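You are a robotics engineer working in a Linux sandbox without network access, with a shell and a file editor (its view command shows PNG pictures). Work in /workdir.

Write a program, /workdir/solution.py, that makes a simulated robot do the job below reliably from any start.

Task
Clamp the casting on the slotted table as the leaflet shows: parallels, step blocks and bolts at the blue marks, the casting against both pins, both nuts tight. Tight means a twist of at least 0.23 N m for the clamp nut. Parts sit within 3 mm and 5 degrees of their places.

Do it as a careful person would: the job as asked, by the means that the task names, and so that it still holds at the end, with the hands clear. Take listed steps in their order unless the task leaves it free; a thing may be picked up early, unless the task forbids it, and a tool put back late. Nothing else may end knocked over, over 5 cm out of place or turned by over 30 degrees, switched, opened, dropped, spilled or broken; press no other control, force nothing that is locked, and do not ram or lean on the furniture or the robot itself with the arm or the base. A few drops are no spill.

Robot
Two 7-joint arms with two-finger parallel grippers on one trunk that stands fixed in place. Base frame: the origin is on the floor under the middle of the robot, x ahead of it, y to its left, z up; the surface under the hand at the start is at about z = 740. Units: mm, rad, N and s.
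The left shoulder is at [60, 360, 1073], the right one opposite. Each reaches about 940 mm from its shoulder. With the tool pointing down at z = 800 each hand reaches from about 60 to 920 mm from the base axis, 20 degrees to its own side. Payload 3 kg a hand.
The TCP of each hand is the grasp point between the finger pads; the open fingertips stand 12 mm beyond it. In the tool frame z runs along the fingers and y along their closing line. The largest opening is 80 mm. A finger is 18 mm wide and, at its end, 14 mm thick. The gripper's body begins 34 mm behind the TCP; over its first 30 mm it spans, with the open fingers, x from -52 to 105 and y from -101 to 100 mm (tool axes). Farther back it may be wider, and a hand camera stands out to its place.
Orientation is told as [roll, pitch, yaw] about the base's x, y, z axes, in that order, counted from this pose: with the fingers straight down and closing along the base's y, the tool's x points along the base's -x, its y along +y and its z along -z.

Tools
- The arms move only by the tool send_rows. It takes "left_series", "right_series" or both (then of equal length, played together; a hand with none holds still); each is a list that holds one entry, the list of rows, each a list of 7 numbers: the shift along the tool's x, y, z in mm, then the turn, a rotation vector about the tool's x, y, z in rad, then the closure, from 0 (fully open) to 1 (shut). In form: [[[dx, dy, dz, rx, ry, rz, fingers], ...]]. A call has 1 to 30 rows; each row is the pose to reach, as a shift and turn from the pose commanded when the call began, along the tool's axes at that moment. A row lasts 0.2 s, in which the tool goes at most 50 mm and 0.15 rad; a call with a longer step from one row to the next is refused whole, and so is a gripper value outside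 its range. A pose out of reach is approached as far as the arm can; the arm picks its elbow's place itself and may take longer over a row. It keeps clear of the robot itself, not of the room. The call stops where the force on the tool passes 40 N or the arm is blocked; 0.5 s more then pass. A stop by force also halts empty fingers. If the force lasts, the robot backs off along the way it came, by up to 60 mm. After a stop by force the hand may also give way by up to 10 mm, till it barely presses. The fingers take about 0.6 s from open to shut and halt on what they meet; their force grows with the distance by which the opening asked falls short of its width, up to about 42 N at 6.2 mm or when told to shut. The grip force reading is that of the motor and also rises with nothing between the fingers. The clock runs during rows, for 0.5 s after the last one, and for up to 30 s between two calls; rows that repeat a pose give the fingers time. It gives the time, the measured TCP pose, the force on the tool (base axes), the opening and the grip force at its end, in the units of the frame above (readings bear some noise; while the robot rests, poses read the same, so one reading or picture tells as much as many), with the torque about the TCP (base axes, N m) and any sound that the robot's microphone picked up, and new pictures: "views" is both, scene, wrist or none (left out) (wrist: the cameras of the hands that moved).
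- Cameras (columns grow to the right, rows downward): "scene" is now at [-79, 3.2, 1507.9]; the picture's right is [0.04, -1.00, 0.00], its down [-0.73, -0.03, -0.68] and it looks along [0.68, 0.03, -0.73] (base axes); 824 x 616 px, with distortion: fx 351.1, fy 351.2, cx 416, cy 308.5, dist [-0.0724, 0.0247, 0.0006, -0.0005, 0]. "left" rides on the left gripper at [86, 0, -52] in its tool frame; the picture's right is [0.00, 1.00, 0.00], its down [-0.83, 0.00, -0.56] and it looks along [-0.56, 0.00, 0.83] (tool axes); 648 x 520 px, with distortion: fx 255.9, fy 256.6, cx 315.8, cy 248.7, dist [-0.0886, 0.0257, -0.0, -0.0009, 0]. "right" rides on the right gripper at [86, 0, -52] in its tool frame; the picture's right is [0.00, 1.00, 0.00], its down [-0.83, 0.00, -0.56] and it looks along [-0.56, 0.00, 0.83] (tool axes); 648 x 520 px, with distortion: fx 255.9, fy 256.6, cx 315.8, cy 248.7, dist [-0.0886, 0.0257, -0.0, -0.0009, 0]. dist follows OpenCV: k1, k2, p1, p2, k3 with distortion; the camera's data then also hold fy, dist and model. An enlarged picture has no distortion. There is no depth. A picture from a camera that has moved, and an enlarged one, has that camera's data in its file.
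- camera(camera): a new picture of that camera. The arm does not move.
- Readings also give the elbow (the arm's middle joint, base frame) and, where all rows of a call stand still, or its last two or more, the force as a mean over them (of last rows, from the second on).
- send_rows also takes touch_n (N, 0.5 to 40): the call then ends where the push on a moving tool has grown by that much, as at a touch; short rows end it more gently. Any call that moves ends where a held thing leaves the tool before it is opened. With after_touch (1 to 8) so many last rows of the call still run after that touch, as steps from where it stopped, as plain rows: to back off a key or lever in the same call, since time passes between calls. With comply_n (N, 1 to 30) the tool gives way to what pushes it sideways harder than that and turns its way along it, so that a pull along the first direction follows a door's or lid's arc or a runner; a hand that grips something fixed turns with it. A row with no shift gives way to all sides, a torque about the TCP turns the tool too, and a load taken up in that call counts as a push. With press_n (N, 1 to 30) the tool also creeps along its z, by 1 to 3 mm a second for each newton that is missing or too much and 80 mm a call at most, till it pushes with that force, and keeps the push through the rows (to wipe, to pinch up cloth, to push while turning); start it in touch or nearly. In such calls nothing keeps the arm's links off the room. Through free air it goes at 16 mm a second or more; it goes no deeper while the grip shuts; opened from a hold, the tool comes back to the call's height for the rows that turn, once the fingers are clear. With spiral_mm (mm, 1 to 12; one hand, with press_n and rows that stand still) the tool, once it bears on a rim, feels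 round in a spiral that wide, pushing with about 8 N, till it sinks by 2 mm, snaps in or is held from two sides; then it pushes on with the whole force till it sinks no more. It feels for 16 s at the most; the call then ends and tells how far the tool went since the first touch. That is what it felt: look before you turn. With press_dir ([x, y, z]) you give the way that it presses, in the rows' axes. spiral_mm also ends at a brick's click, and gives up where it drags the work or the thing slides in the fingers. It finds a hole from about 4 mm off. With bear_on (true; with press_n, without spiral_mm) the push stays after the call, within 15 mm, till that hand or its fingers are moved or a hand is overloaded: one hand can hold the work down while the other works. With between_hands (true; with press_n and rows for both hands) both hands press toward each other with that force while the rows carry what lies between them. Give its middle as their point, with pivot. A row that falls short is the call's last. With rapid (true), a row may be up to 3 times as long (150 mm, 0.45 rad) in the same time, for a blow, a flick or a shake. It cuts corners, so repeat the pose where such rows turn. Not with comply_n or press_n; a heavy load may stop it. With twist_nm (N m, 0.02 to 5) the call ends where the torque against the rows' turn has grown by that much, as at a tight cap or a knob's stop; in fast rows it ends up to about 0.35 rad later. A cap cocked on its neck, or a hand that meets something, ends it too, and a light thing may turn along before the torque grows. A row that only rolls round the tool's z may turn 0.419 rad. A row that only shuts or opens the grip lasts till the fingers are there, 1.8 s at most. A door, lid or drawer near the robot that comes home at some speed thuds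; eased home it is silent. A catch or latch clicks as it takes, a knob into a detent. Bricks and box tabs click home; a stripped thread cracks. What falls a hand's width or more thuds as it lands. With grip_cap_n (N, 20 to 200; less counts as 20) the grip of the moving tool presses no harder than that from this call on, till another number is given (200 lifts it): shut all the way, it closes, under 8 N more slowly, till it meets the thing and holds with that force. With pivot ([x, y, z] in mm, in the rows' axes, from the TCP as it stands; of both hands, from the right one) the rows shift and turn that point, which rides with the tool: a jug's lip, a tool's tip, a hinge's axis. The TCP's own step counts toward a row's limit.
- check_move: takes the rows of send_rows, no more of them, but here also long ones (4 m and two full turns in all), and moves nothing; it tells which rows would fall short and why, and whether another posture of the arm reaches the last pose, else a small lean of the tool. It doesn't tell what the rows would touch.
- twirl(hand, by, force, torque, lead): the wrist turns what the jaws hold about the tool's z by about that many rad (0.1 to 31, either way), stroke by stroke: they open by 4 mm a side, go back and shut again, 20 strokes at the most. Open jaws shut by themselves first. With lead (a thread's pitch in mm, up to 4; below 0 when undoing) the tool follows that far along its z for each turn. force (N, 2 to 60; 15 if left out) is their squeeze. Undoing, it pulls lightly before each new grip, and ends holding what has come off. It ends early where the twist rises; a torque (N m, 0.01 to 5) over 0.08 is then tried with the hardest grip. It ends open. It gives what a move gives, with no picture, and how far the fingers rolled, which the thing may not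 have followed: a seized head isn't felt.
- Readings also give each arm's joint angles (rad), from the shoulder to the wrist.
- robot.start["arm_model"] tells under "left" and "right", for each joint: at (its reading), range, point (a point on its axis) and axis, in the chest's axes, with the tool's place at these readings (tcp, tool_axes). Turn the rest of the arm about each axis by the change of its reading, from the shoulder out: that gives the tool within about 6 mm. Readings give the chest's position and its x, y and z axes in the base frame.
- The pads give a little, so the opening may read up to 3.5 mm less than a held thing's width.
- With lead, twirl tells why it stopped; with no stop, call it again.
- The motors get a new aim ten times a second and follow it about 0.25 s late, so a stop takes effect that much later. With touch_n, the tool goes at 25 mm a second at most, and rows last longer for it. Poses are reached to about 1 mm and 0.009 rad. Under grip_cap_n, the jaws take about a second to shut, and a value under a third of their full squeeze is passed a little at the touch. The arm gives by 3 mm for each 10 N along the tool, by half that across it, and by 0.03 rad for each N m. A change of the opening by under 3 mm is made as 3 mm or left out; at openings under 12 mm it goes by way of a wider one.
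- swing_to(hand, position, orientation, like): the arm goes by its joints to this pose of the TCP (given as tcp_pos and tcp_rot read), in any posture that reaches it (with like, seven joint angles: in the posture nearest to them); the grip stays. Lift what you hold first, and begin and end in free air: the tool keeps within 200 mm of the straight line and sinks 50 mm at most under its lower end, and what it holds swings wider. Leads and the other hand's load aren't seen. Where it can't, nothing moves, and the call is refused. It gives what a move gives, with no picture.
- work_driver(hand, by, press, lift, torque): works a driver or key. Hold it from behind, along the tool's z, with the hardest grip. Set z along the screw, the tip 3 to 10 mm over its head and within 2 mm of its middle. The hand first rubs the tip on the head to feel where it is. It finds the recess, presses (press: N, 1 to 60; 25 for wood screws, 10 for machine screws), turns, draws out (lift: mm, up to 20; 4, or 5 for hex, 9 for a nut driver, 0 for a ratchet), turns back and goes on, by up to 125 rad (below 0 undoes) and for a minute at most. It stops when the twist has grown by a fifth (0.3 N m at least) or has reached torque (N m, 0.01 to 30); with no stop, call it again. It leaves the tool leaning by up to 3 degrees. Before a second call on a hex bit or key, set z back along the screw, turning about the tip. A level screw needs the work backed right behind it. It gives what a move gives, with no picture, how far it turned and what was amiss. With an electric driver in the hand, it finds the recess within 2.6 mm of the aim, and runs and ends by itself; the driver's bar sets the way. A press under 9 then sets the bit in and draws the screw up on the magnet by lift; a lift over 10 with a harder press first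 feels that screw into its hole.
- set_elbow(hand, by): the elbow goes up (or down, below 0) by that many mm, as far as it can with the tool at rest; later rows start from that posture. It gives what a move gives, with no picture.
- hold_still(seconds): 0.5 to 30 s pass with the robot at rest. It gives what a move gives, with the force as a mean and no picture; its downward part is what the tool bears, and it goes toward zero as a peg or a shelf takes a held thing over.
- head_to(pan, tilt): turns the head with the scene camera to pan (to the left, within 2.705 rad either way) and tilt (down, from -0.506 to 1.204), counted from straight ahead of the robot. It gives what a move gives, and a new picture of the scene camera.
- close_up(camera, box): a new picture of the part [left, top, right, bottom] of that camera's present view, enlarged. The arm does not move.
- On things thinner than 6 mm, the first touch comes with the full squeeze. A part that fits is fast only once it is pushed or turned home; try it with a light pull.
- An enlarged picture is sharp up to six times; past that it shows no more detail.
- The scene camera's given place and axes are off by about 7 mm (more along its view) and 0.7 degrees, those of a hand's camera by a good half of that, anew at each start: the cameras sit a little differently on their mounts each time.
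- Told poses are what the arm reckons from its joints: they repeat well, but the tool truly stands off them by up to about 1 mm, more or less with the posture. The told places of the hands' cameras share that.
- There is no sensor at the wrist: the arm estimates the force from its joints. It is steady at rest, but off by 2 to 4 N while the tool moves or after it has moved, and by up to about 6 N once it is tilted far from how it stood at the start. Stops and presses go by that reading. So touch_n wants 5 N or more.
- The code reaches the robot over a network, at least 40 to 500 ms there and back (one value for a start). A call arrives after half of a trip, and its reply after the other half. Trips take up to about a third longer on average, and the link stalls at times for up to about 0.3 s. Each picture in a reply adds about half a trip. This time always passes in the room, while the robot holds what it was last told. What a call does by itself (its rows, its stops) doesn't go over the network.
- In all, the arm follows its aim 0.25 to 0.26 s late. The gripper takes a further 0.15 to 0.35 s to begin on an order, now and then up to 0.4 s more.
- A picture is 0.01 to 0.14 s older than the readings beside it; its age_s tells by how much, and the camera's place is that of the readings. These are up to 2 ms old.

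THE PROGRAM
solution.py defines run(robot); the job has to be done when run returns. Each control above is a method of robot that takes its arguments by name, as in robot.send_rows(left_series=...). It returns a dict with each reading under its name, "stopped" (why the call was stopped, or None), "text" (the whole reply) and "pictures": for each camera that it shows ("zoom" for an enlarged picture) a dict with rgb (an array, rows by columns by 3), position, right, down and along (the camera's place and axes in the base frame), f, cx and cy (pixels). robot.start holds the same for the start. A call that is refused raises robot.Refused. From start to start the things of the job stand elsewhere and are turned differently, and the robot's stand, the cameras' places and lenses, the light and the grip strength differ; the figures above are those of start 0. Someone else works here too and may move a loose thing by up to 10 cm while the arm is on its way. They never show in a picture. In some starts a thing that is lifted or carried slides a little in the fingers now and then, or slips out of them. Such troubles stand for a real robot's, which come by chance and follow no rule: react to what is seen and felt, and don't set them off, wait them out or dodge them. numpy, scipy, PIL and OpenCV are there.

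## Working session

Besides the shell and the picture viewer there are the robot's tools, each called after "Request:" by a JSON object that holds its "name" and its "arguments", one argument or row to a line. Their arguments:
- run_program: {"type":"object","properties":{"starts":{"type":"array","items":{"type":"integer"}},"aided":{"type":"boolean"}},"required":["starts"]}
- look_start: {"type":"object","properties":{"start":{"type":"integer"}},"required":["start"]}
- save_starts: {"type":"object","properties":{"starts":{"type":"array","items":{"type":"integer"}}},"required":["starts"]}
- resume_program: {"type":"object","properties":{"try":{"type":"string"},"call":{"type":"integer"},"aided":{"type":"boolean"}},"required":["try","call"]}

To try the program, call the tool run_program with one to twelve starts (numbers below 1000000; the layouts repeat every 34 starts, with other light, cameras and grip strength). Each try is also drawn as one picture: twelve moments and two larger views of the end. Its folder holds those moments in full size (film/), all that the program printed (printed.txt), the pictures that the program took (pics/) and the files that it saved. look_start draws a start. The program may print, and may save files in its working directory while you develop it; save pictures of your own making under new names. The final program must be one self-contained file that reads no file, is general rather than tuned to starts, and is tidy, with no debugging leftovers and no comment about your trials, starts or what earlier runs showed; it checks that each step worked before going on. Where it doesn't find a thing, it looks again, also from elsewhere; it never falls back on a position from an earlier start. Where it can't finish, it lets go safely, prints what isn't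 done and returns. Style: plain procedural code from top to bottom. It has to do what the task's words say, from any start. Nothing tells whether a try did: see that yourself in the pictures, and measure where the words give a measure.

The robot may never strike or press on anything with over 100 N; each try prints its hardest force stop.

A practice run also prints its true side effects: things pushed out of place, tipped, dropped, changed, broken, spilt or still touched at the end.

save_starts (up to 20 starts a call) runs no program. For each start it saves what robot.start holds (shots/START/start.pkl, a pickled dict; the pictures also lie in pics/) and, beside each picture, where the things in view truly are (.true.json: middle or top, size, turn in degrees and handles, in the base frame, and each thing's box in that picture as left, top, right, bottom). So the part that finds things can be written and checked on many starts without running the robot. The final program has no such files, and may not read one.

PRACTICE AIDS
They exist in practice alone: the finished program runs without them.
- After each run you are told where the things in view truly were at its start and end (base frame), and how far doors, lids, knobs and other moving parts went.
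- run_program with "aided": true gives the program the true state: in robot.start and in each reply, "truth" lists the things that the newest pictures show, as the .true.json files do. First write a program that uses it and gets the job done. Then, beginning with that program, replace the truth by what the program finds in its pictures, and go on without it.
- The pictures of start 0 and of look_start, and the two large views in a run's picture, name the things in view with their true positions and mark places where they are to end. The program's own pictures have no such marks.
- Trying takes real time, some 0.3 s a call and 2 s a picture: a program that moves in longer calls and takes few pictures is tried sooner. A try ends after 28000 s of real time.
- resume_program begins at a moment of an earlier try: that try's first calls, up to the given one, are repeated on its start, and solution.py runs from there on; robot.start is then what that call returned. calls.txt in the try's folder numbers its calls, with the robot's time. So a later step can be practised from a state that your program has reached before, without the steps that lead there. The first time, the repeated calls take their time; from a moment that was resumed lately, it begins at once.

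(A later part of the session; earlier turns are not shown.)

Request:
{"name": "run_program", "arguments": {
  "starts": [107,51,52,53,69,70],
  "aided": true
}}

```text
start 107: the program ran to its end; ended at 1539 s after 733 calls; force stops 0; side effects: none; picture: runs/026_start107/film.png
truly, at the start (base frame, mm): slotted table middle [621.0, 75.0, 756.0], turned -100.0 degrees; aluminium casting middle [717.0, 495.0, 765.0], turned -91.0 degrees; stop pin middle [451.0, 472.0, 763.0], turned 45.0 degrees; tee bolt middle [550.0, 388.0, 796.0], turned -89.0 degrees; steel parallel middle [754.0, -375.0, 761.0], turned -159.0 degrees; step block middle [811.0, 354.0, 768.0], turned 128.0 degrees; strap clamp middle [654.0, 410.0, 766.0], turned -89.0 degrees; clamp washer middle [636.0, 310.0, 762.0], turned -89.0 degrees; stop pin middle [579.0, -270.0, 775.0], turned -142.0 degrees; tee bolt middle [564.0, -215.0, 796.0], turned -115.0 degrees; steel parallel middle [734.0, -302.0, 761.0], turned 163.0 degrees; step block middle [809.0, -233.0, 773.0], turned -69.0 degrees; strap clamp middle [651.0, -277.0, 766.0], turned -115.0 degrees; clamp washer middle [675.0, -178.0, 762.0], turned -115.0 degrees; clamp nut middle [519.0, 325.0, 760.0], turned -11.0 degrees; clamp nut middle [637.0, -79.0, 754.0], turned 158.0 degrees
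truly, at the end (base frame, mm): slotted table middle [621.0, 75.0, 756.0], turned -100.0 degrees; aluminium casting middle [622.0, 75.0, 806.0], turned -100.0 degrees; stop pin middle [660.0, 98.0, 783.0], turned 24.0 degrees; tee bolt middle [632.0, 134.0, 797.0], turned -98.0 degrees; steel parallel middle [635.0, 72.0, 781.0], turned -100.0 degrees; step block middle [626.0, 174.0, 793.0], turned -100.0 degrees; strap clamp middle [601.0, 103.0, 820.0], turned 50.0 degrees; clamp washer middle [636.0, 310.0, 762.0], turned -89.0 degrees; stop pin middle [649.0, 39.0, 783.0], turned -88.0 degrees; tee bolt middle [611.0, 15.0, 797.0], turned -100.0 degrees; steel parallel middle [606.0, 77.0, 781.0], turned 80.0 degrees; step block middle [592.0, -21.0, 793.0], turned -100.0 degrees; strap clamp middle [500.0, 160.0, 746.0], turned 170.0 degrees; clamp washer middle [675.0, -178.0, 762.0], turned -115.0 degrees; clamp nut middle [518.0, 325.0, 760.0], turned -11.0 degrees; clamp nut middle [637.0, -79.0, 754.0], turned 158.0 degrees
Mishap: the strap slipped out.
The left bolt seems to be out of its place.
Mishap: the fingers met something at the bolt.
Mishap: the left bolt does not sit in its place.
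Mishap: the strap does not go down over the bolt.
Mishap: the strap does not go down over the bolt.
Mishap: the strap does not go down over the bolt.
Mishap: the strap does not go down over the bolt.
Mishap: the strap does not go down over the bolt.
Giving up: too many mishaps.
Not done: the left strap is not in its place; the right strap is not in its place; the right washer is not in its place; the left washer is not in its place; the right nut is not in its place; the left nut is not in its place.

start 51: the program ran to its end; ended at 1319 s after 740 calls; force stops 0; side effects: none; picture: runs/026_start51/film.png
truly, at the start (base frame, mm): slotted table middle [658.0, -34.0, 756.0], turned -76.0 degrees; aluminium casting middle [790.0, 368.0, 764.0], turned -70.0 degrees; stop pin middle [584.0, 379.0, 763.0], turned -50.0 degrees; tee bolt middle [535.0, 273.0, 796.0], turned -90.0 degrees; steel parallel middle [798.0, -419.0, 758.0], turned 134.0 degrees; step block middle [761.0, 165.0, 773.0], turned -38.0 degrees; strap clamp middle [640.0, 293.0, 766.0], turned -90.0 degrees; clamp washer middle [620.0, 193.0, 762.0], turned -90.0 degrees; stop pin middle [460.0, -364.0, 763.0], turned 87.0 degrees; tee bolt middle [551.0, -355.0, 796.0], turned -97.0 degrees; steel parallel middle [712.0, -397.0, 761.0], turned -97.0 degrees; step block middle [725.0, -313.0, 773.0], turned -98.0 degrees; strap clamp middle [653.0, -389.0, 766.0], turned -97.0 degrees; clamp washer middle [646.0, -287.0, 762.0], turned -97.0 degrees; clamp nut middle [555.0, 217.0, 760.0], turned -37.0 degrees; clamp nut middle [534.0, -257.0, 760.0], turned -74.0 degrees
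truly, at the end (base frame, mm): slotted table middle [658.0, -34.0, 756.0], turned -76.0 degrees; aluminium casting middle [659.0, -34.0, 806.0], turned -77.0 degrees; stop pin middle [684.0, 3.0, 783.0], turned -72.0 degrees; tee bolt middle [644.0, 24.0, 798.0], turned -82.0 degrees; steel parallel middle [672.0, -30.0, 781.0], turned -77.0 degrees; step block middle [624.0, 60.0, 793.0], turned -77.0 degrees; strap clamp middle [643.0, 33.0, 820.0], turned 103.0 degrees; clamp washer middle [644.0, 24.0, 829.0], turned -141.0 degrees; stop pin middle [698.0, -55.0, 783.0], turned 94.0 degrees; tee bolt middle [673.0, -92.0, 798.0], turned -82.0 degrees; steel parallel middle [645.0, -38.0, 781.0], turned -77.0 degrees; step block middle [670.0, -133.0, 793.0], turned -77.0 degrees; strap clamp middle [675.0, -101.0, 820.0], turned -76.0 degrees; clamp washer middle [672.0, -93.0, 829.0], turned -72.0 degrees; clamp nut middle [644.0, 24.0, 840.0], turned 91.0 degrees; clamp nut middle [673.0, -92.0, 840.0], turned 70.0 degrees
Mishap: the right bolt does not sit in its place.
The casting is clamped.

start 52: the program ran to its end; ended at 1394 s after 813 calls; force stops 0; side effects: none; picture: runs/026_start52/film.png
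truly, at the start (base frame, mm): slotted table middle [654.0, -1.0, 756.0], turned -93.0 degrees; aluminium casting middle [738.0, 395.0, 768.0], turned -119.0 degrees; stop pin middle [520.0, 320.0, 775.0], turned -52.0 degrees; tee bolt middle [559.0, 301.0, 796.0], turned -80.0 degrees; steel parallel middle [804.0, -411.0, 745.0], turned 79.0 degrees; step block middle [803.0, 273.0, 773.0], turned 35.0 degrees; strap clamp middle [659.0, 339.0, 766.0], turned -80.0 degrees; clamp washer middle [657.0, 237.0, 762.0], turned -80.0 degrees; stop pin middle [607.0, -475.0, 763.0], turned -126.0 degrees; tee bolt middle [538.0, -397.0, 796.0], turned -79.0 degrees; steel parallel middle [751.0, -343.0, 761.0], turned -154.0 degrees; step block middle [652.0, -200.0, 752.0], turned -5.0 degrees; strap clamp middle [645.0, -397.0, 766.0], turned -79.0 degrees; clamp washer middle [607.0, -302.0, 762.0], turned -79.0 degrees; clamp nut middle [572.0, 171.0, 760.0], turned 25.0 degrees; clamp nut middle [496.0, -356.0, 760.0], turned -79.0 degrees
truly, at the end (base frame, mm): slotted table middle [654.0, -1.0, 756.0], turned -93.0 degrees; aluminium casting middle [655.0, -1.0, 806.0], turned 87.0 degrees; stop pin middle [689.0, 27.0, 783.0], turned -48.0 degrees; tee bolt middle [656.0, 59.0, 798.0], turned -99.0 degrees; step block middle [648.0, 99.0, 793.0], turned -93.0 degrees; strap clamp middle [657.0, 68.0, 820.0], turned 87.0 degrees; clamp washer middle [657.0, 58.0, 829.0], turned -91.0 degrees; stop pin middle [686.0, -33.0, 783.0], turned -116.0 degrees; tee bolt middle [651.0, -61.0, 798.0], turned -99.0 degrees; steel parallel middle [639.0, 0.0, 781.0], turned -93.0 degrees; step block middle [636.0, -98.0, 793.0], turned -93.0 degrees; strap clamp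 middle [650.0, -71.0, 820.0], turned -94.0 degrees; clamp washer middle [651.0, -61.0, 829.0], turned -57.0 degrees; clamp nut middle [656.0, 59.0, 840.0], turned 145.0 degrees; clamp nut middle [651.0, -61.0, 840.0], turned 96.0 degrees; clamp parts board middle [632.0, -354.0, 752.0], turned -79.0 degrees
Mishap: the block slipped out.
The casting is clamped.

start 53: the program ran to its end; ended at 1321 s after 764 calls; force stops 0; side effects: none; picture: runs/026_start53/film.png
truly, at the start (base frame, mm): slotted table middle [644.0, 47.0, 756.0], turned -112.0 degrees; aluminium casting middle [673.0, 540.0, 764.0], turned -112.0 degrees; stop pin middle [531.0, 465.0, 775.0], turned 165.0 degrees; tee bolt middle [522.0, 377.0, 796.0], turned -73.0 degrees; steel parallel middle [809.0, -270.0, 749.0], turned 28.0 degrees; step block middle [786.0, 422.0, 761.0], turned 109.0 degrees; strap clamp middle [617.0, 427.0, 766.0], turned -73.0 degrees; clamp washer middle [627.0, 326.0, 762.0], turned -73.0 degrees; stop pin middle [514.0, -359.0, 763.0], turned -106.0 degrees; tee bolt middle [530.0, -240.0, 796.0], turned -90.0 degrees; steel parallel middle [712.0, -314.0, 761.0], turned 157.0 degrees; step block middle [671.0, -176.0, 773.0], turned -96.0 degrees; strap clamp middle [635.0, -260.0, 766.0], turned -90.0 degrees; clamp washer middle [615.0, -160.0, 762.0], turned -90.0 degrees; clamp nut middle [606.0, 269.0, 760.0], turned -136.0 degrees; clamp nut middle [525.0, -148.0, 760.0], turned 127.0 degrees
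truly, at the end (base frame, mm): slotted table middle [644.0, 47.0, 756.0], turned -112.0 degrees; aluminium casting middle [644.0, 47.0, 806.0], turned 69.0 degrees; stop pin middle [686.0, 63.0, 783.0], turned 128.0 degrees; tee bolt middle [665.0, 103.0, 798.0], turned -117.0 degrees; steel parallel middle [631.0, 53.0, 781.0], turned 69.0 degrees; step block middle [669.0, 143.0, 793.0], turned -111.0 degrees; strap clamp middle [668.0, 111.0, 820.0], turned 68.0 degrees; clamp washer middle [665.0, 103.0, 829.0], turned -116.0 degrees; stop pin middle [664.0, 7.0, 783.0], turned -83.0 degrees; tee bolt middle [622.0, -8.0, 798.0], turned -117.0 degrees; steel parallel middle [658.0, 42.0, 781.0], turned -112.0 degrees; step block middle [597.0, -40.0, 793.0], turned -112.0 degrees; strap clamp middle [619.0, -17.0, 820.0], turned -112.0 degrees; clamp washer middle [622.0, -9.0, 829.0], turned -87.0 degrees; clamp nut middle [665.0, 103.0, 840.0], turned -34.0 degrees; clamp nut middle [622.0, -8.0, 840.0], turned -95.0 degrees
Mishap: the parallel is not where it was.
Mishap: the right bolt does not sit in its place.
The casting is clamped.

start 69: the program ran to its end; ended at 1204 s after 701 calls; force stops 0; side effects: none; picture: runs/026_start69/film.png
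truly, at the start (base frame, mm): slotted table middle [584.0, 100.0, 756.0], turned -80.0 degrees; aluminium casting middle [658.0, 426.0, 768.0], turned -71.0 degrees; stop pin middle [439.0, 401.0, 763.0], turned 95.0 degrees; tee bolt middle [486.0, 381.0, 796.0], turned -90.0 degrees; steel parallel middle [752.0, -289.0, 756.0], turned -49.0 degrees; step block middle [671.0, 289.0, 773.0], turned 47.0 degrees; strap clamp middle [591.0, 400.0, 766.0], turned -90.0 degrees; clamp washer middle [570.0, 300.0, 762.0], turned -90.0 degrees; stop pin middle [442.0, -364.0, 763.0], turned -61.0 degrees; tee bolt middle [494.0, -237.0, 796.0], turned -91.0 degrees; steel parallel middle [648.0, -251.0, 761.0], turned 59.0 degrees; step block middle [683.0, -163.0, 773.0], turned 73.0 degrees; strap clamp middle [598.0, -260.0, 766.0], turned -91.0 degrees; clamp washer middle [581.0, -160.0, 762.0], turned -91.0 degrees; clamp nut middle [394.0, 294.0, 748.0], turned -105.0 degrees; clamp nut middle [530.0, -194.0, 760.0], turned -42.0 degrees
truly, at the end (base frame, mm): slotted table middle [584.0, 100.0, 756.0], turned -80.0 degrees; aluminium casting middle [584.0, 100.0, 806.0], turned -80.0 degrees; stop pin middle [611.0, 135.0, 783.0], turned 44.0 degrees; tee bolt middle [573.0, 159.0, 798.0], turned -86.0 degrees; step block middle [555.0, 195.0, 793.0], turned -80.0 degrees; strap clamp middle [572.0, 167.0, 820.0], turned 101.0 degrees; clamp washer middle [574.0, 159.0, 829.0], turned -63.0 degrees; stop pin middle [622.0, 76.0, 783.0], turned -57.0 degrees; tee bolt middle [595.0, 41.0, 798.0], turned -85.0 degrees; steel parallel middle [570.0, 97.0, 781.0], turned 100.0 degrees; step block middle [589.0, 1.0, 793.0], turned -80.0 degrees; strap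 clamp middle [596.0, 32.0, 820.0], turned -81.0 degrees; clamp washer middle [595.0, 41.0, 829.0], turned -99.0 degrees; clamp nut middle [573.0, 159.0, 840.0], turned 24.0 degrees; clamp nut middle [595.0, 41.0, 840.0], turned 116.0 degrees; clamp parts board middle [586.0, 355.0, 752.0], turned -90.0 degrees
The casting is clamped.

start 70: the program ran to its end; ended at 1169 s after 705 calls; force stops 0; side effects: none; picture: runs/026_start70/film.png
truly, at the start (base frame, mm): slotted table middle [618.0, 1.0, 756.0], turned -101.0 degrees; aluminium casting middle [724.0, 365.0, 767.0], turned 27.0 degrees; stop pin middle [570.0, 411.0, 763.0], turned -20.0 degrees; tee bolt middle [478.0, 283.0, 796.0], turned -89.0 degrees; steel parallel middle [773.0, -408.0, 755.0], turned 143.0 degrees; step block middle [654.0, 216.0, 773.0], turned 43.0 degrees; strap clamp middle [582.0, 305.0, 766.0], turned -89.0 degrees; clamp washer middle [564.0, 204.0, 762.0], turned -89.0 degrees; stop pin middle [420.0, -397.0, 763.0], turned -112.0 degrees; tee bolt middle [505.0, -351.0, 796.0], turned -93.0 degrees; steel parallel middle [691.0, -387.0, 761.0], turned 57.0 degrees; step block middle [693.0, -300.0, 773.0], turned -179.0 degrees; strap clamp middle [609.0, -376.0, 766.0], turned -93.0 degrees; clamp washer middle [594.0, -275.0, 762.0], turned -93.0 degrees; clamp nut middle [455.0, 230.0, 760.0], turned 116.0 degrees; clamp nut middle [533.0, -199.0, 748.0], turned 123.0 degrees
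truly, at the end (base frame, mm): slotted table middle [618.0, 1.0, 756.0], turned -101.0 degrees; aluminium casting middle [618.0, 1.0, 806.0], turned -101.0 degrees; stop pin middle [656.0, 24.0, 783.0], turned -33.0 degrees; tee bolt middle [629.0, 60.0, 798.0], turned -107.0 degrees; step block middle [625.0, 100.0, 793.0], turned -101.0 degrees; strap clamp middle [631.0, 68.0, 820.0], turned 78.0 degrees; clamp washer middle [629.0, 60.0, 829.0], turned -106.0 degrees; stop pin middle [645.0, -35.0, 783.0], turned -78.0 degrees; tee bolt middle [607.0, -58.0, 798.0], turned -106.0 degrees; steel parallel middle [603.0, 4.0, 781.0], turned 79.0 degrees; step block middle [587.0, -95.0, 793.0], turned -101.0 degrees; strap clamp middle [605.0, -67.0, 820.0], turned -102.0 degrees; clamp washer middle [607.0, -58.0, 829.0], turned -76.0 degrees; clamp nut middle [629.0, 60.0, 840.0], turned -115.0 degrees; clamp nut middle [607.0, -58.0, 840.0], turned -141.0 degrees; clamp parts board middle [606.0, -331.0, 752.0], turned -93.0 degrees
The casting is clamped.
```

```bash
cd /workdir && grep -n "STEP left strap" runs/026_start107/dev.txt | head -3; awk '/STEP left bolt/{f=1} f' runs/026_start107/dev.txt | cut -c1-190 | grep -v measure_table | head -150
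```

```text
95:[344 563s] ==== STEP left strap
173:[480 836s] ==== STEP left strap
180:[506 870s] ==== STEP left strap
[212 347s] ==== STEP left bolt
[220 358s] stock v46 1.0s washer0.81 strap0.83 bolt0.74 nut0.50 | bolt err [-0.9  0.1 -0.5] tilt 0.0/0 dyaw -0.2
[221 361s] plan bolt 3.0s left cost 4.9 w 10 open 22 at [ 0.   0.  80.5] lean 0/0
[224 364s]   pick_up v48 bolt 0.80 err [-0.6 -0.1 -0.2] tilt 0.4/0 dyaw -0.2
[232 375s]   hold v49 1.1s 0.88 moved [ 0.2 -0.4 -0.1] [-0.   0.9 -0. ] err [ 0.  -0.4 -0.2] tilt 0.9/0 dyaw 0.2
[232 375s]   head 0.1 0 dyaw 0.3
[238 387s]   lower 0.5
[249 405s]   sits v50 left bolt True 0.80 [ 0.3 -0.1  0. ] 0.2 true [0.6 0.  0.5] 0 tilt 0
[249 405s] ==== STEP right bolt
[257 415s] stock v51 0.7s washer0.78 strap0.80 bolt0.76 | bolt err [-0.3 -0.5 -0.5] tilt 0.0/0 dyaw 0.4
[258 418s] plan bolt 2.4s right cost 4.8 w 10 open 22 at [ 0.   0.  80.5] lean 0/0
[261 420s]   pick_up v53 bolt 0.74 err [ 0.  -0.6 -0.4] tilt 0.7/0 dyaw 0.5
[269 435s]   hold v54 1.1s 0.81 moved [ 0.2 -0.5  0. ] [-0.2  0.7 -0. ] err [-0.2 -0.2 -0.1] tilt 0.7/0 dyaw 0.4
[269 435s]   head -0.2 0 dyaw 0.3
[275 448s]   lower 0.8
[286 473s]   sits v55 right bolt True 0.83 [0.7 0.2 0. ] 0.3 true [ 0.6 -0.8  0.5] 0 tilt 0
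[286 473s] ==== STEP right step block
[294 483s] stock v56 0.6s block0.83 | block err [-1.3 -0.2  0. ] tilt 0.0/0 dyaw -0.4
[295 486s] plan block 3.0s right cost 8.1 w 36 open 48 at [ 6.   0.  28.4] lean 0/0
[298 489s]   pick_up v58 block 0.93 err [-0.6  0.9 -0.2] tilt 0.6/0 dyaw 0.1
[306 502s]   hold v59 1.1s 0.92 moved [-0.2 -0.6 -0.3] [-0.4 -0.1 -0.1] err [ 0.4  1.5 -0.3] tilt 0.3/0 dyaw 0.4
[312 511s]   lower 0.1
[315 515s]   sits v60 right step block True 0.88 [0.1 0.6 0. ] 1.1 true [ 0.1 -0.6  0. ] 0 tilt 0
[315 515s] ==== STEP left step block
[323 525s] stock v61 0.8s block0.82 | block err [-0.2 -0.1 -0.5] tilt 16.4/17 dyaw 2.8
[324 529s] plan block 3.3s left cost 14.3 w 24 open 36 at [19.6  0.  35.8] lean 16/25
[327 532s]   pick_up v63 block 0.89 err [-0.5  0.4 -0.6] tilt 15.9/17 dyaw 2.3
[335 549s]   hold v64 1.0s 0.93 moved [ 0.6 -0.5  0.1] [ 0.1  0.1 -0.1] err [ 0.7 -0.8 -0.8] tilt 0.2/1 dyaw 0.2
[341 560s]   lower -0.8
[344 563s]   sits v65 left step block True 0.90 [-0.6 -0.1 -0.1] 0.3 true [-0.3 -0.6  0. ] 0 tilt 0
[344 563s] ==== STEP left strap
[352 572s] stock v66 1.3s strap0.88 | strap err [-0.3 -0.2  0.5] tilt 0.0/0 dyaw 0.1
[353 575s] plan strap 2.4s left cost 7.3 w 26 open 38 at [-5.6  0.   9.3] lean 10/10
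[356 579s]   pick_up v68 strap 0.89 err [0.6 0.1 0.7] tilt 0.3/0 dyaw -0.1
[364 597s]   hold v69 1.0s 0.86 moved [-0.3 -0.7  0.5] [-0.  -0.4  0. ] err [-0.5  0.2  0.5] tilt 0.3/0 dyaw 0.3
[364 597s]   over_bolt v69 bolt 0.86 err [-1.   0.9 -0.7] tilt 0.0/0 dyaw 0.3
[364 597s] !!!! FAULT 107,left strap,line
[367 601s] # Mishap: the strap slipped out.
[368 602s] == survey [632.7 138.1 740. ]
[374 609s] stock v70 1.8s washer0.70 strap0.80 washer0.84 nut0.84 
[374 609s] == inspect
[380 617s]   sits v72 right step block True 0.89 [ 0.1 -0.1 -0.1] 0.1 true [ 0.1 -0.6  0. ] 0 tilt 0
[380 617s]   sits v72 right bolt True 0.82 [ 0.4 -0.6  0. ] 0.1 true [ 0.6 -0.8  0.5] 0 tilt 0
[380 617s]   sits v72 left step block True 0.88 [-0.4  0.  -0.2] 0.1 true [-0.3 -0.6  0. ] 0 tilt 0
[380 618s]   sits v72 left bolt False 0.49 [ 0.3 -0.1  0. ] 0.2 true [0.2 2.  0.5] 0 tilt 4
[386 623s]   sits v74 left bolt False 0.48 [ 0.3 -0.1  0. ] 0.2 true [0.2 2.  0.5] 0 tilt 4
[386 623s] # The left bolt seems to be out of its place.
[386 624s]   sits v72 casting True 0.63 [ 0.8  1.1 -0. ] 0.3 true [ 0.8  1.2 -0.6] 0 tilt 0
[386 625s] stock v72 1.1s washer0.70 strap0.80 bolt0.43 
[386 629s]   on table bolt 4s None
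[386 640s]   on table strap 11s None
[386 646s]   on table nut 5s ('0.46', 'err [  85.9 -175.    80. ] tilt 13.2/0 dyaw 10.9')
[392 663s] stock v76 1.5s washer0.84 bolt0.43 | nut err [  86.2 -177.1   77.1] tilt 10.6/0 dyaw 10.4
[392 663s] ==== STEP left bolt
[400 673s] stock v78 1.1s bolt0.45 | bolt err [-1.4 -2.  -0.5] tilt 0.0/4 dyaw 1.2
[406 679s]   sits v80 left bolt False 0.49 [-0.   0.5  0. ] 0.0 true [0.2 2.  0.5] 0 tilt 4
[407 681s] plan bolt 2.0s left cost 4.8 w 10 open 22 at [ 0.   0.  80.5] lean 0/0
[410 684s]   pick_up v82 bolt 0.52 err [-0.7 -1.4 -0.4] tilt 0.4/4 dyaw 1.2
[414 692s] # Mishap: the fingers met something at the bolt.
[415 695s] == survey [632.2 134.7 740. ]
[421 703s] stock v83 2.8s washer0.70 strap0.80 washer0.84 bolt0.55 nut0.83 strap0.43 
[421 703s] == inspect
[427 711s]   sits v85 right step block True 0.89 [ 0.   0.1 -0.1] 0.1 true [ 0.1 -0.6  0. ] 0 tilt 0
[427 711s]   sits v85 right bolt True 0.82 [ 0.3 -0.5  0. ] 0.1 true [ 0.6 -0.8  0.5] 0 tilt 0
[427 712s]   sits v85 left step block True 0.88 [-0.5  0.  -0.2] 0.2 true [-0.3 -0.6  0. ] 0 tilt 0
[427 712s]   sits v85 casting True 0.61 [ 0.6  0.9 -0.1] 0.3 true [ 1.   0.2 -0.6] 0 tilt 0
[427 713s] stock v85 0.8s washer0.70 strap0.80 bolt0.56 strap0.43 
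[427 726s]   on table strap 13s None
[427 732s]   on table nut 6s None
[427 732s] ==== STEP left bolt
[435 751s] stock v87 1.1s bolt0.59 | bolt err [-0.4 -1.  -0.5] tilt 0.0/3 dyaw 2.8
[441 758s]   sits v89 left bolt False 0.51 [0.8 1.5 0. ] 0.0 true [0.2 2.  0.5] 0 tilt 3
[442 760s] plan bolt 2.1s left cost 6.2 w 10 open 22 at [ 0.   0.  86.5] lean 0/0
[445 763s]   pick_up v91 bolt 0.40 err [-0.4 -1.  -0.5] tilt 0.6/3 dyaw 2.6
[453 774s]   sits v92 left bolt False 0.51 [-0.1  1.2  1.4] 0.1 true [0.6 0.  0.5] 2 tilt 0
[453 774s] # Mishap: the left bolt does not sit in its place.
[454 776s] == survey [630.1 135.4 740. ]
[460 785s] stock v93 3.5s washer0.72 strap0.80 washer0.82 bolt0.63 nut0.80 nut0.41 
[460 785s] == inspect
[466 793s]   sits v95 right step block True 0.89 [ 0.  -0.  -0.1] 0.2 true [ 0.1 -0.6  0. ] 0 tilt 0
[466 793s]   sits v95 right bolt True 0.81 [ 0.3 -0.6  0. ] 0.1 true [ 0.6 -0.8  0.5] 0 tilt 0
[466 793s]   sits v95 left step block True 0.88 [-0.5  0.1 -0.2] 0.2 true [-0.3 -0.6  0. ] 0 tilt 0
[466 794s]   sits v95 casting True 0.66 [ 0.6  0.8 -0.1] 0.2 true [ 1.   0.2 -0.6] 0 tilt 0
[466 795s] stock v95 0.8s washer0.72 strap0.80 bolt0.56 nut0.41 
[466 807s]   on table strap 12s None
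[466 813s]   on table nut 6s None
[466 813s] ==== STEP left bolt
[474 829s] stock v97 1.0s bolt0.58 | bolt err [-0.5 -0.9 -0.5] tilt 0.0/0 dyaw 0.4
[480 836s]   sits v99 left bolt True 0.67 [0.5 0.2 0. ] 0.2 true [0.6 0.  0.5] 2 tilt 0
[480 836s] ==== STEP left strap
[488 845s] stock v101 0.8s strap0.81 | strap err [-0.5 -0.6  0.5] tilt 0.0/0 dyaw 0.3
[488 846s] plan strap 0.1s None
[489 847s] plan strap 1.5s right cost 4.9 w 26 open 38 at [-5.1  0.  15.4] lean 0/0
[492 849s]   pick_up v103 strap 0.86 err [ 0.3 -0.   0.7] tilt 0.0/0 dyaw 0.7
[500 861s]   hold v104 1.0s 0.88 moved [-0.6 -0.9 -0.3] [-0.1 -0.8 -0.1] err [ 0.  -0.1 -0.5] tilt 0.9/0 dyaw -0.0
[504 868s]   lower 0.1
[506 870s] ==== STEP left strap
[514 881s] stock v105 1.6s strap0.81 nut0.74 | strap err [-0.7  0.2  0.5] tilt 0.0/0 dyaw 0.1
[517 886s] plan strap 5.6s left cost 8.3 w 26 open 38 at [-5.9  0.  15.3] lean 5/5
[520 890s]   pick_up v107 strap 0.88 err [ 0.4 -0.2  0.7] tilt 0.3/0 dyaw -0.1
[528 905s]   hold v108 1.0s 0.86 moved [-0.2 -0.5 -0.3] [ 0.1 -0.5 -0.3] err [-0.   0.4  0.4] tilt 0.5/0 dyaw 0.5
[528 905s]   over_bolt v108 bolt 0.78 err [-0.1  0.4 -0.8] tilt 0.2/0 dyaw -2.0
[535 920s]   lower 13.6
[535 920s] # Mishap: the strap does not go down over the bolt.
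[541 934s]   lower 165.2
[543 937s] == survey [633.4 137.3 740. ]
[549 943s] stock v109 1.3s washer0.71 strap0.83 washer0.83 nut0.82 nut0.44 
[549 943s] == inspect
[555 950s]   sits v111 right step block True 0.88 [ 0.1 -0.2 -0.1] 0.1 true [ 0.1 -0.6  0. ] 0 tilt 0
[555 950s]   sits v111 right bolt True 0.82 [ 0.4 -0.7  0. ] 0.1 true [ 0.6 -0.8  0.5] 0 tilt 0
[555 950s]   sits v111 left step block True 0.89 [-0.3  0.1 -0.2] 0.1 true [-0.3 -0.6  0. ] 0 tilt 0
[555 951s]   sits v111 left bolt True 0.64 [ 0.8  0.3 -0. ] 0.2 true [0.6 0.  0.5] 2 tilt 0
[555 951s]   sits v111 casting True 0.67 [ 0.8  0.7 -0.1] 0.1 true [ 1.   0.2 -0.6] 0 tilt 0
[555 951s] stock v111 0.2s washer0.71 nut0.44 
[555 964s]   on table strap 12s None
[555 970s]   on table nut 6s None
[555 970s] ==== STEP left strap
[563 986s] stock v113 0.9s strap0.87 | strap err [-0.5 -0.6  0.5] tilt 0.0/0 dyaw 0.0
[564 988s] plan strap 2.0s left cost 5.2 w 26 open 38 at [-5.1  0.  15.4] lean 0/0
[567 990s]   pick_up v115 strap 0.88 err [-0.2 -1.   0.7] tilt 0.1/0 dyaw -0.1
[575 1001s]   hold v116 1.0s 0.90 moved [ 0.7 -0.9  0.1] [-0.1 -0.9 -0.1] err [-0.4  0.3  0.3] tilt 0.9/0 dyaw 0.4
[575 1001s]   over_bolt v116 bolt 0.80 err [-0.4  0.6 -0.9] tilt 0.2/0 dyaw -1.3
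[582 1014s]   lower 13.6
[582 1014s] # Mishap: the strap does not go down over the bolt.
[588 1027s]   lower 164.3
[590 1029s] == survey [632.6 136.9 740. ]
[596 1037s] stock v117 2.7s washer0.72 strap0.65 washer0.82 nut0.82 nut0.47 
[596 1037s] == inspect
[602 1043s]   sits v119 right step block True 0.89 [ 0.  -0.1 -0.1] 0.1 true [ 0.1 -0.6  0. ] 0 tilt 0
[602 1044s]   sits v119 right bolt True 0.82 [ 0.5 -0.6  0. ] 0.2 true [ 0.6 -0.8  0.5] 0 tilt 0
[602 1044s]   sits v119 left step block True 0.89 [-0.2  0.1 -0.2] 0.2 true [-0.3 -0.6  0. ] 0 tilt 0
[602 1044s]   sits v119 left bolt True 0.68 [ 0.9  0.4 -0. ] 0.3 true [0.6 0.  0.5] 2 tilt 0
[602 1045s]   sits v119 casting True 0.68 [ 0.8  0.6 -0.1] 0.3 true [ 1.   0.2 -0.6] 0 tilt 0
[602 1045s] stock v119 0.2s washer0.72 nut0.47 
[602 1057s]   on table strap 12s None
[602 1064s]   on table nut 6s None
[602 1064s] ==== STEP left strap
[610 1079s] stock v121 0.9s strap0.85 | strap err [-0.6 -0.2  0.5] tilt 0.0/0 dyaw 0.5
[611 1081s] plan strap 2.0s left cost 5.3 w 26 open 38 at [-5.1  0.  15.4] lean 0/0
[614 1083s]   pick_up v123 strap 0.88 err [-0.5 -0.6  0.7] tilt 0.2/0 dyaw 0.4
[622 1094s]   hold v124 1.0s 0.89 moved [-0.1 -1.  -1. ] [ 0.  -0.4 -0.1] err [-0.8 -0.2  0.3] tilt 0.4/0 dyaw 0.3
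[622 1094s]   over_bolt v124 bolt 0.79 err [-0.3  0.4 -0.8] tilt 0.1/0 dyaw -1.9
[629 1106s]   lower 14.0
[629 1106s] # Mishap: the strap does not go down over the bolt.
[635 1117s]   lower 166.0
[637 1119s] == survey [633.3 137.3 740. ]
[643 1126s] stock v125 1.9s washer0.73 strap0.79 washer0.83 nut0.80 nut0.43 
[643 1126s] == inspect
[649 1132s]   sits v127 right step block True 0.88 [ 0.1 -0.1 -0.2] 0.1 true [ 0.1 -0.6  0. ] 0 tilt 0
[649 1133s]   sits v127 right bolt True 0.83 [ 0.6 -0.6  0. ] 0.1 true [ 0.6 -0.8  0.5] 0 tilt 0
```

View /workdir/runs/026_start107/film.png

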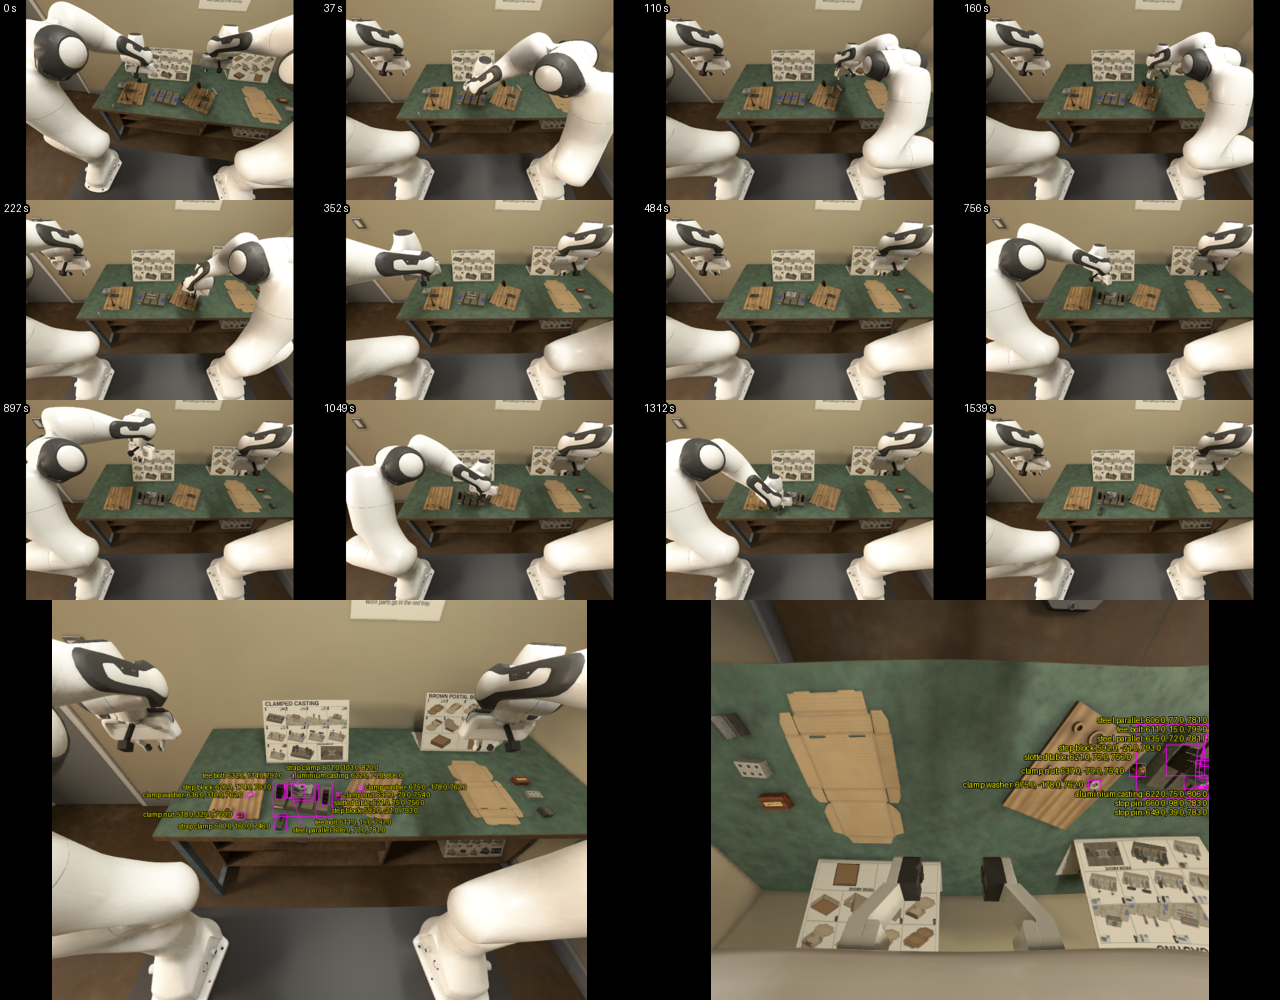

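```bash
cd /workdir && cat show.py && ls runs/026_start107 | grep -E "^(v|d)(072|073|111|112)" ; python3 show.py 026_start107 2 1 72 73 111 112; cat t19.py; cat off.py; grep -n "def find_on_table" -A48 src/25_find.py
```

```text
import sys,glob,cv2,numpy as np
run=sys.argv[1]; cols=int(sys.argv[2]); sc=float(sys.argv[3]); ims=[]
for n in sys.argv[4:]:
    f=sorted(glob.glob(f'/workdir/runs/{run}/v{int(n):03d}_*.jpg'))[0]; im=cv2.resize(cv2.imread(f),(int(648*sc),int(520*sc)),interpolation=cv2.INTER_AREA)
    cv2.putText(im,n,(4,16),0,.6,(255,255,255),2); ims.append(im)
while len(ims)%cols: ims.append(ims[0]*0)
cv2.imwrite('/workdir/m.png',np.vstack([np.hstack(ims[i:i+cols]) for i in range(0,len(ims),cols)]))
d073_sits.pkl
d073_stock.pkl
d073_table_bolt.pkl
d073_table_nut.pkl
d073_table_strap.pkl
d112_sits.pkl
d112_stock.pkl
d112_table_nut.pkl
d112_table_strap.pkl
v072_sits.jpg
v072_stock.jpg
v072_table.jpg
v073_fit.jpg
v073_sits.jpg
v073_stock.jpg
v073_table.jpg
v111_sits.jpg
v111_stock.jpg
v112_fit.jpg
v112_sits.jpg
v112_stock.jpg
from off import *
ims=[]
for f in sys.argv[1:]:
    d,V=load(f); kind=d['kind']; t0=time.time()
    for v in V: mark_foreground(v)
    r=find_on_table(kind,V)
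    tr=[t for t in V[-1].truth if NAMES.get(t['name'])==kind]
    print(f,kind,r and (round(r[1],2),apply(r[0],SHAPES[kind].centre)),[(t['centre'],t['tilt']) for t in tr],round(time.time()-t0,1))
    ims+=[draw(v,[(SHAPES[kind],r[0])] if r else []) for v in V]
sheet(ims,2 if len(ims)<=4 else 4,1 if len(ims)<=4 else .6)
import os; os.environ['OMP_NUM_THREADS']='1'
import glob,pickle,sys,time
exec(''.join(open(f).read() for f in sorted(glob.glob('/workdir/src/*.py'))))
np.set_printoptions(precision=2,suppress=True,linewidth=170)
NAMES={'aluminium casting':'casting','clamp nut':'nut','clamp washer':'washer','slotted table':'table','steel parallel':'parallel','step block':'block','stop pin':'pin','strap clamp':'strap','tee bolt':'bolt'}
def load(f):
    d=pickle.load(open(f,'rb')); s=dict(d['state']); parts=s.pop('parts'); vars(job).update(s); job.failed_grips=[]; job.decoys=[]; job.misses=[]; job.wood_colour=s.get('wood_colour',{}); job.parts=[]; job.held=None
    for p in parts:
        p=dict(p); h=p.pop('held'); job.parts.append(Record(**dict(p,step=next((t for t in STEPS if t.name==p['step']),None))))
        if h: job.held=job.parts[-1]
    if isinstance(job.bench,np.ndarray): job.bench=cv2.imdecode(job.bench,0)
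    else:
        b=np.zeros(MAP_SIZE,np.uint8); cv2.fillConvexPoly(b,cv2.convexHull(np.int32(job.bench.corners[:,1::-1]-MAP_CORNER[::-1])),1); job.bench=b
    V=[]
    for e in d['views']:
        pic=dict(e['pic'],rgb=cv2.imdecode(e['pic']['rgb'],1)); v=make_view(pic,e['hand']); v.tool=e['tool']; v.opening=e['opening']; v.truth=e['truth']; v.rgb=pic['rgb']; V.append(v)
    return d,V
def truth_of(v,kind,c):
    o=[t for t in v.truth if NAMES.get(t['name'])==kind]
    return min(o,key=lambda t:norm(c-t['centre'])) if o else None
def draw(v,things,fg=False):
    im=v.rgb[...,::-1].copy()
    if fg: im=np.uint8(im*.6); im[...,0]=np.maximum(im[...,0],v.foreground*255); im[~v.known]//=3
    for s,p in things:
        for u in visible_edges(s,p,v)[1]: im[int(round(u[1])),int(round(u[0]))]=(0,0,255)
    return im[::-1,::-1]
def sheet(ims,cols,sc=1):
    ims=[cv2.resize(i,None,fx=sc,fy=sc,interpolation=cv2.INTER_AREA) for i in ims]
    while len(ims)%cols: ims.append(ims[0]*0)
    cv2.imwrite('/workdir/m.png',np.vstack([np.hstack(ims[i:i+cols]) for i in range(0,len(ims),cols)]))
318:def find_on_table(kind, views):
319-    """The table has the colour of the parts, so on it they are found by their edges alone; gives a pose or None."""
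320-    known, tile = table_and_parts(), np.mgrid[-24:24.1:3, -24:24.1:3, 0:1].reshape(3, -1).T
321-    offers = [search_part(kind, views, apply(job.table, tile + [x, y, 0])[:, :2], known)
322-              for x in (-48, 0, 48) for y in (-96, -48, 0, 48, 96)]
323-    solids = [(shape, pose) for shape, pose in known if shape is not SHAPES["bolt"]]
324-    offers = [offer for offer in offers if not any(overlap((SHAPES[kind], offer[0]), thing) for thing in solids)]
325-    guesses = [step.pose for step in steps_left() if step.kind == kind]
326-    if kind == "bolt":      # it may lie in a slot, with its head sticking out
327-        guesses += [turn("z", yaw) @ shift(x, y, -14) @ turn("y", 90)
328-                    for yaw in (0, 180) for x in range(-107, -76, 5) for y in (-60, 0, 60)]
329-    offers += [fit_part(kind, job.table @ guess, views, known) for guess in guesses]
330-    return max((offer for offer in offers if offer[1] > 0.45), key=lambda offer: offer[1], default=None)
331-
332-
333-def overlap(first, second):
334-    """Whether two (shape, pose) pairs claim the same space."""
335-    for (shape, pose), (other, other_pose) in ((first, second), (second, first)):
336-        points = apply(inv(other_pose) @ pose, shape.centre + 0.9 * (shape.points - shape.centre))
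337-        inside = np.any([(points @ faces[:, :3].T + faces[:, 3]).max(1) < -1 for faces in other.planes], 0)
338-        if inside.mean() > 0.06:
339-            return True
340-    return False
```

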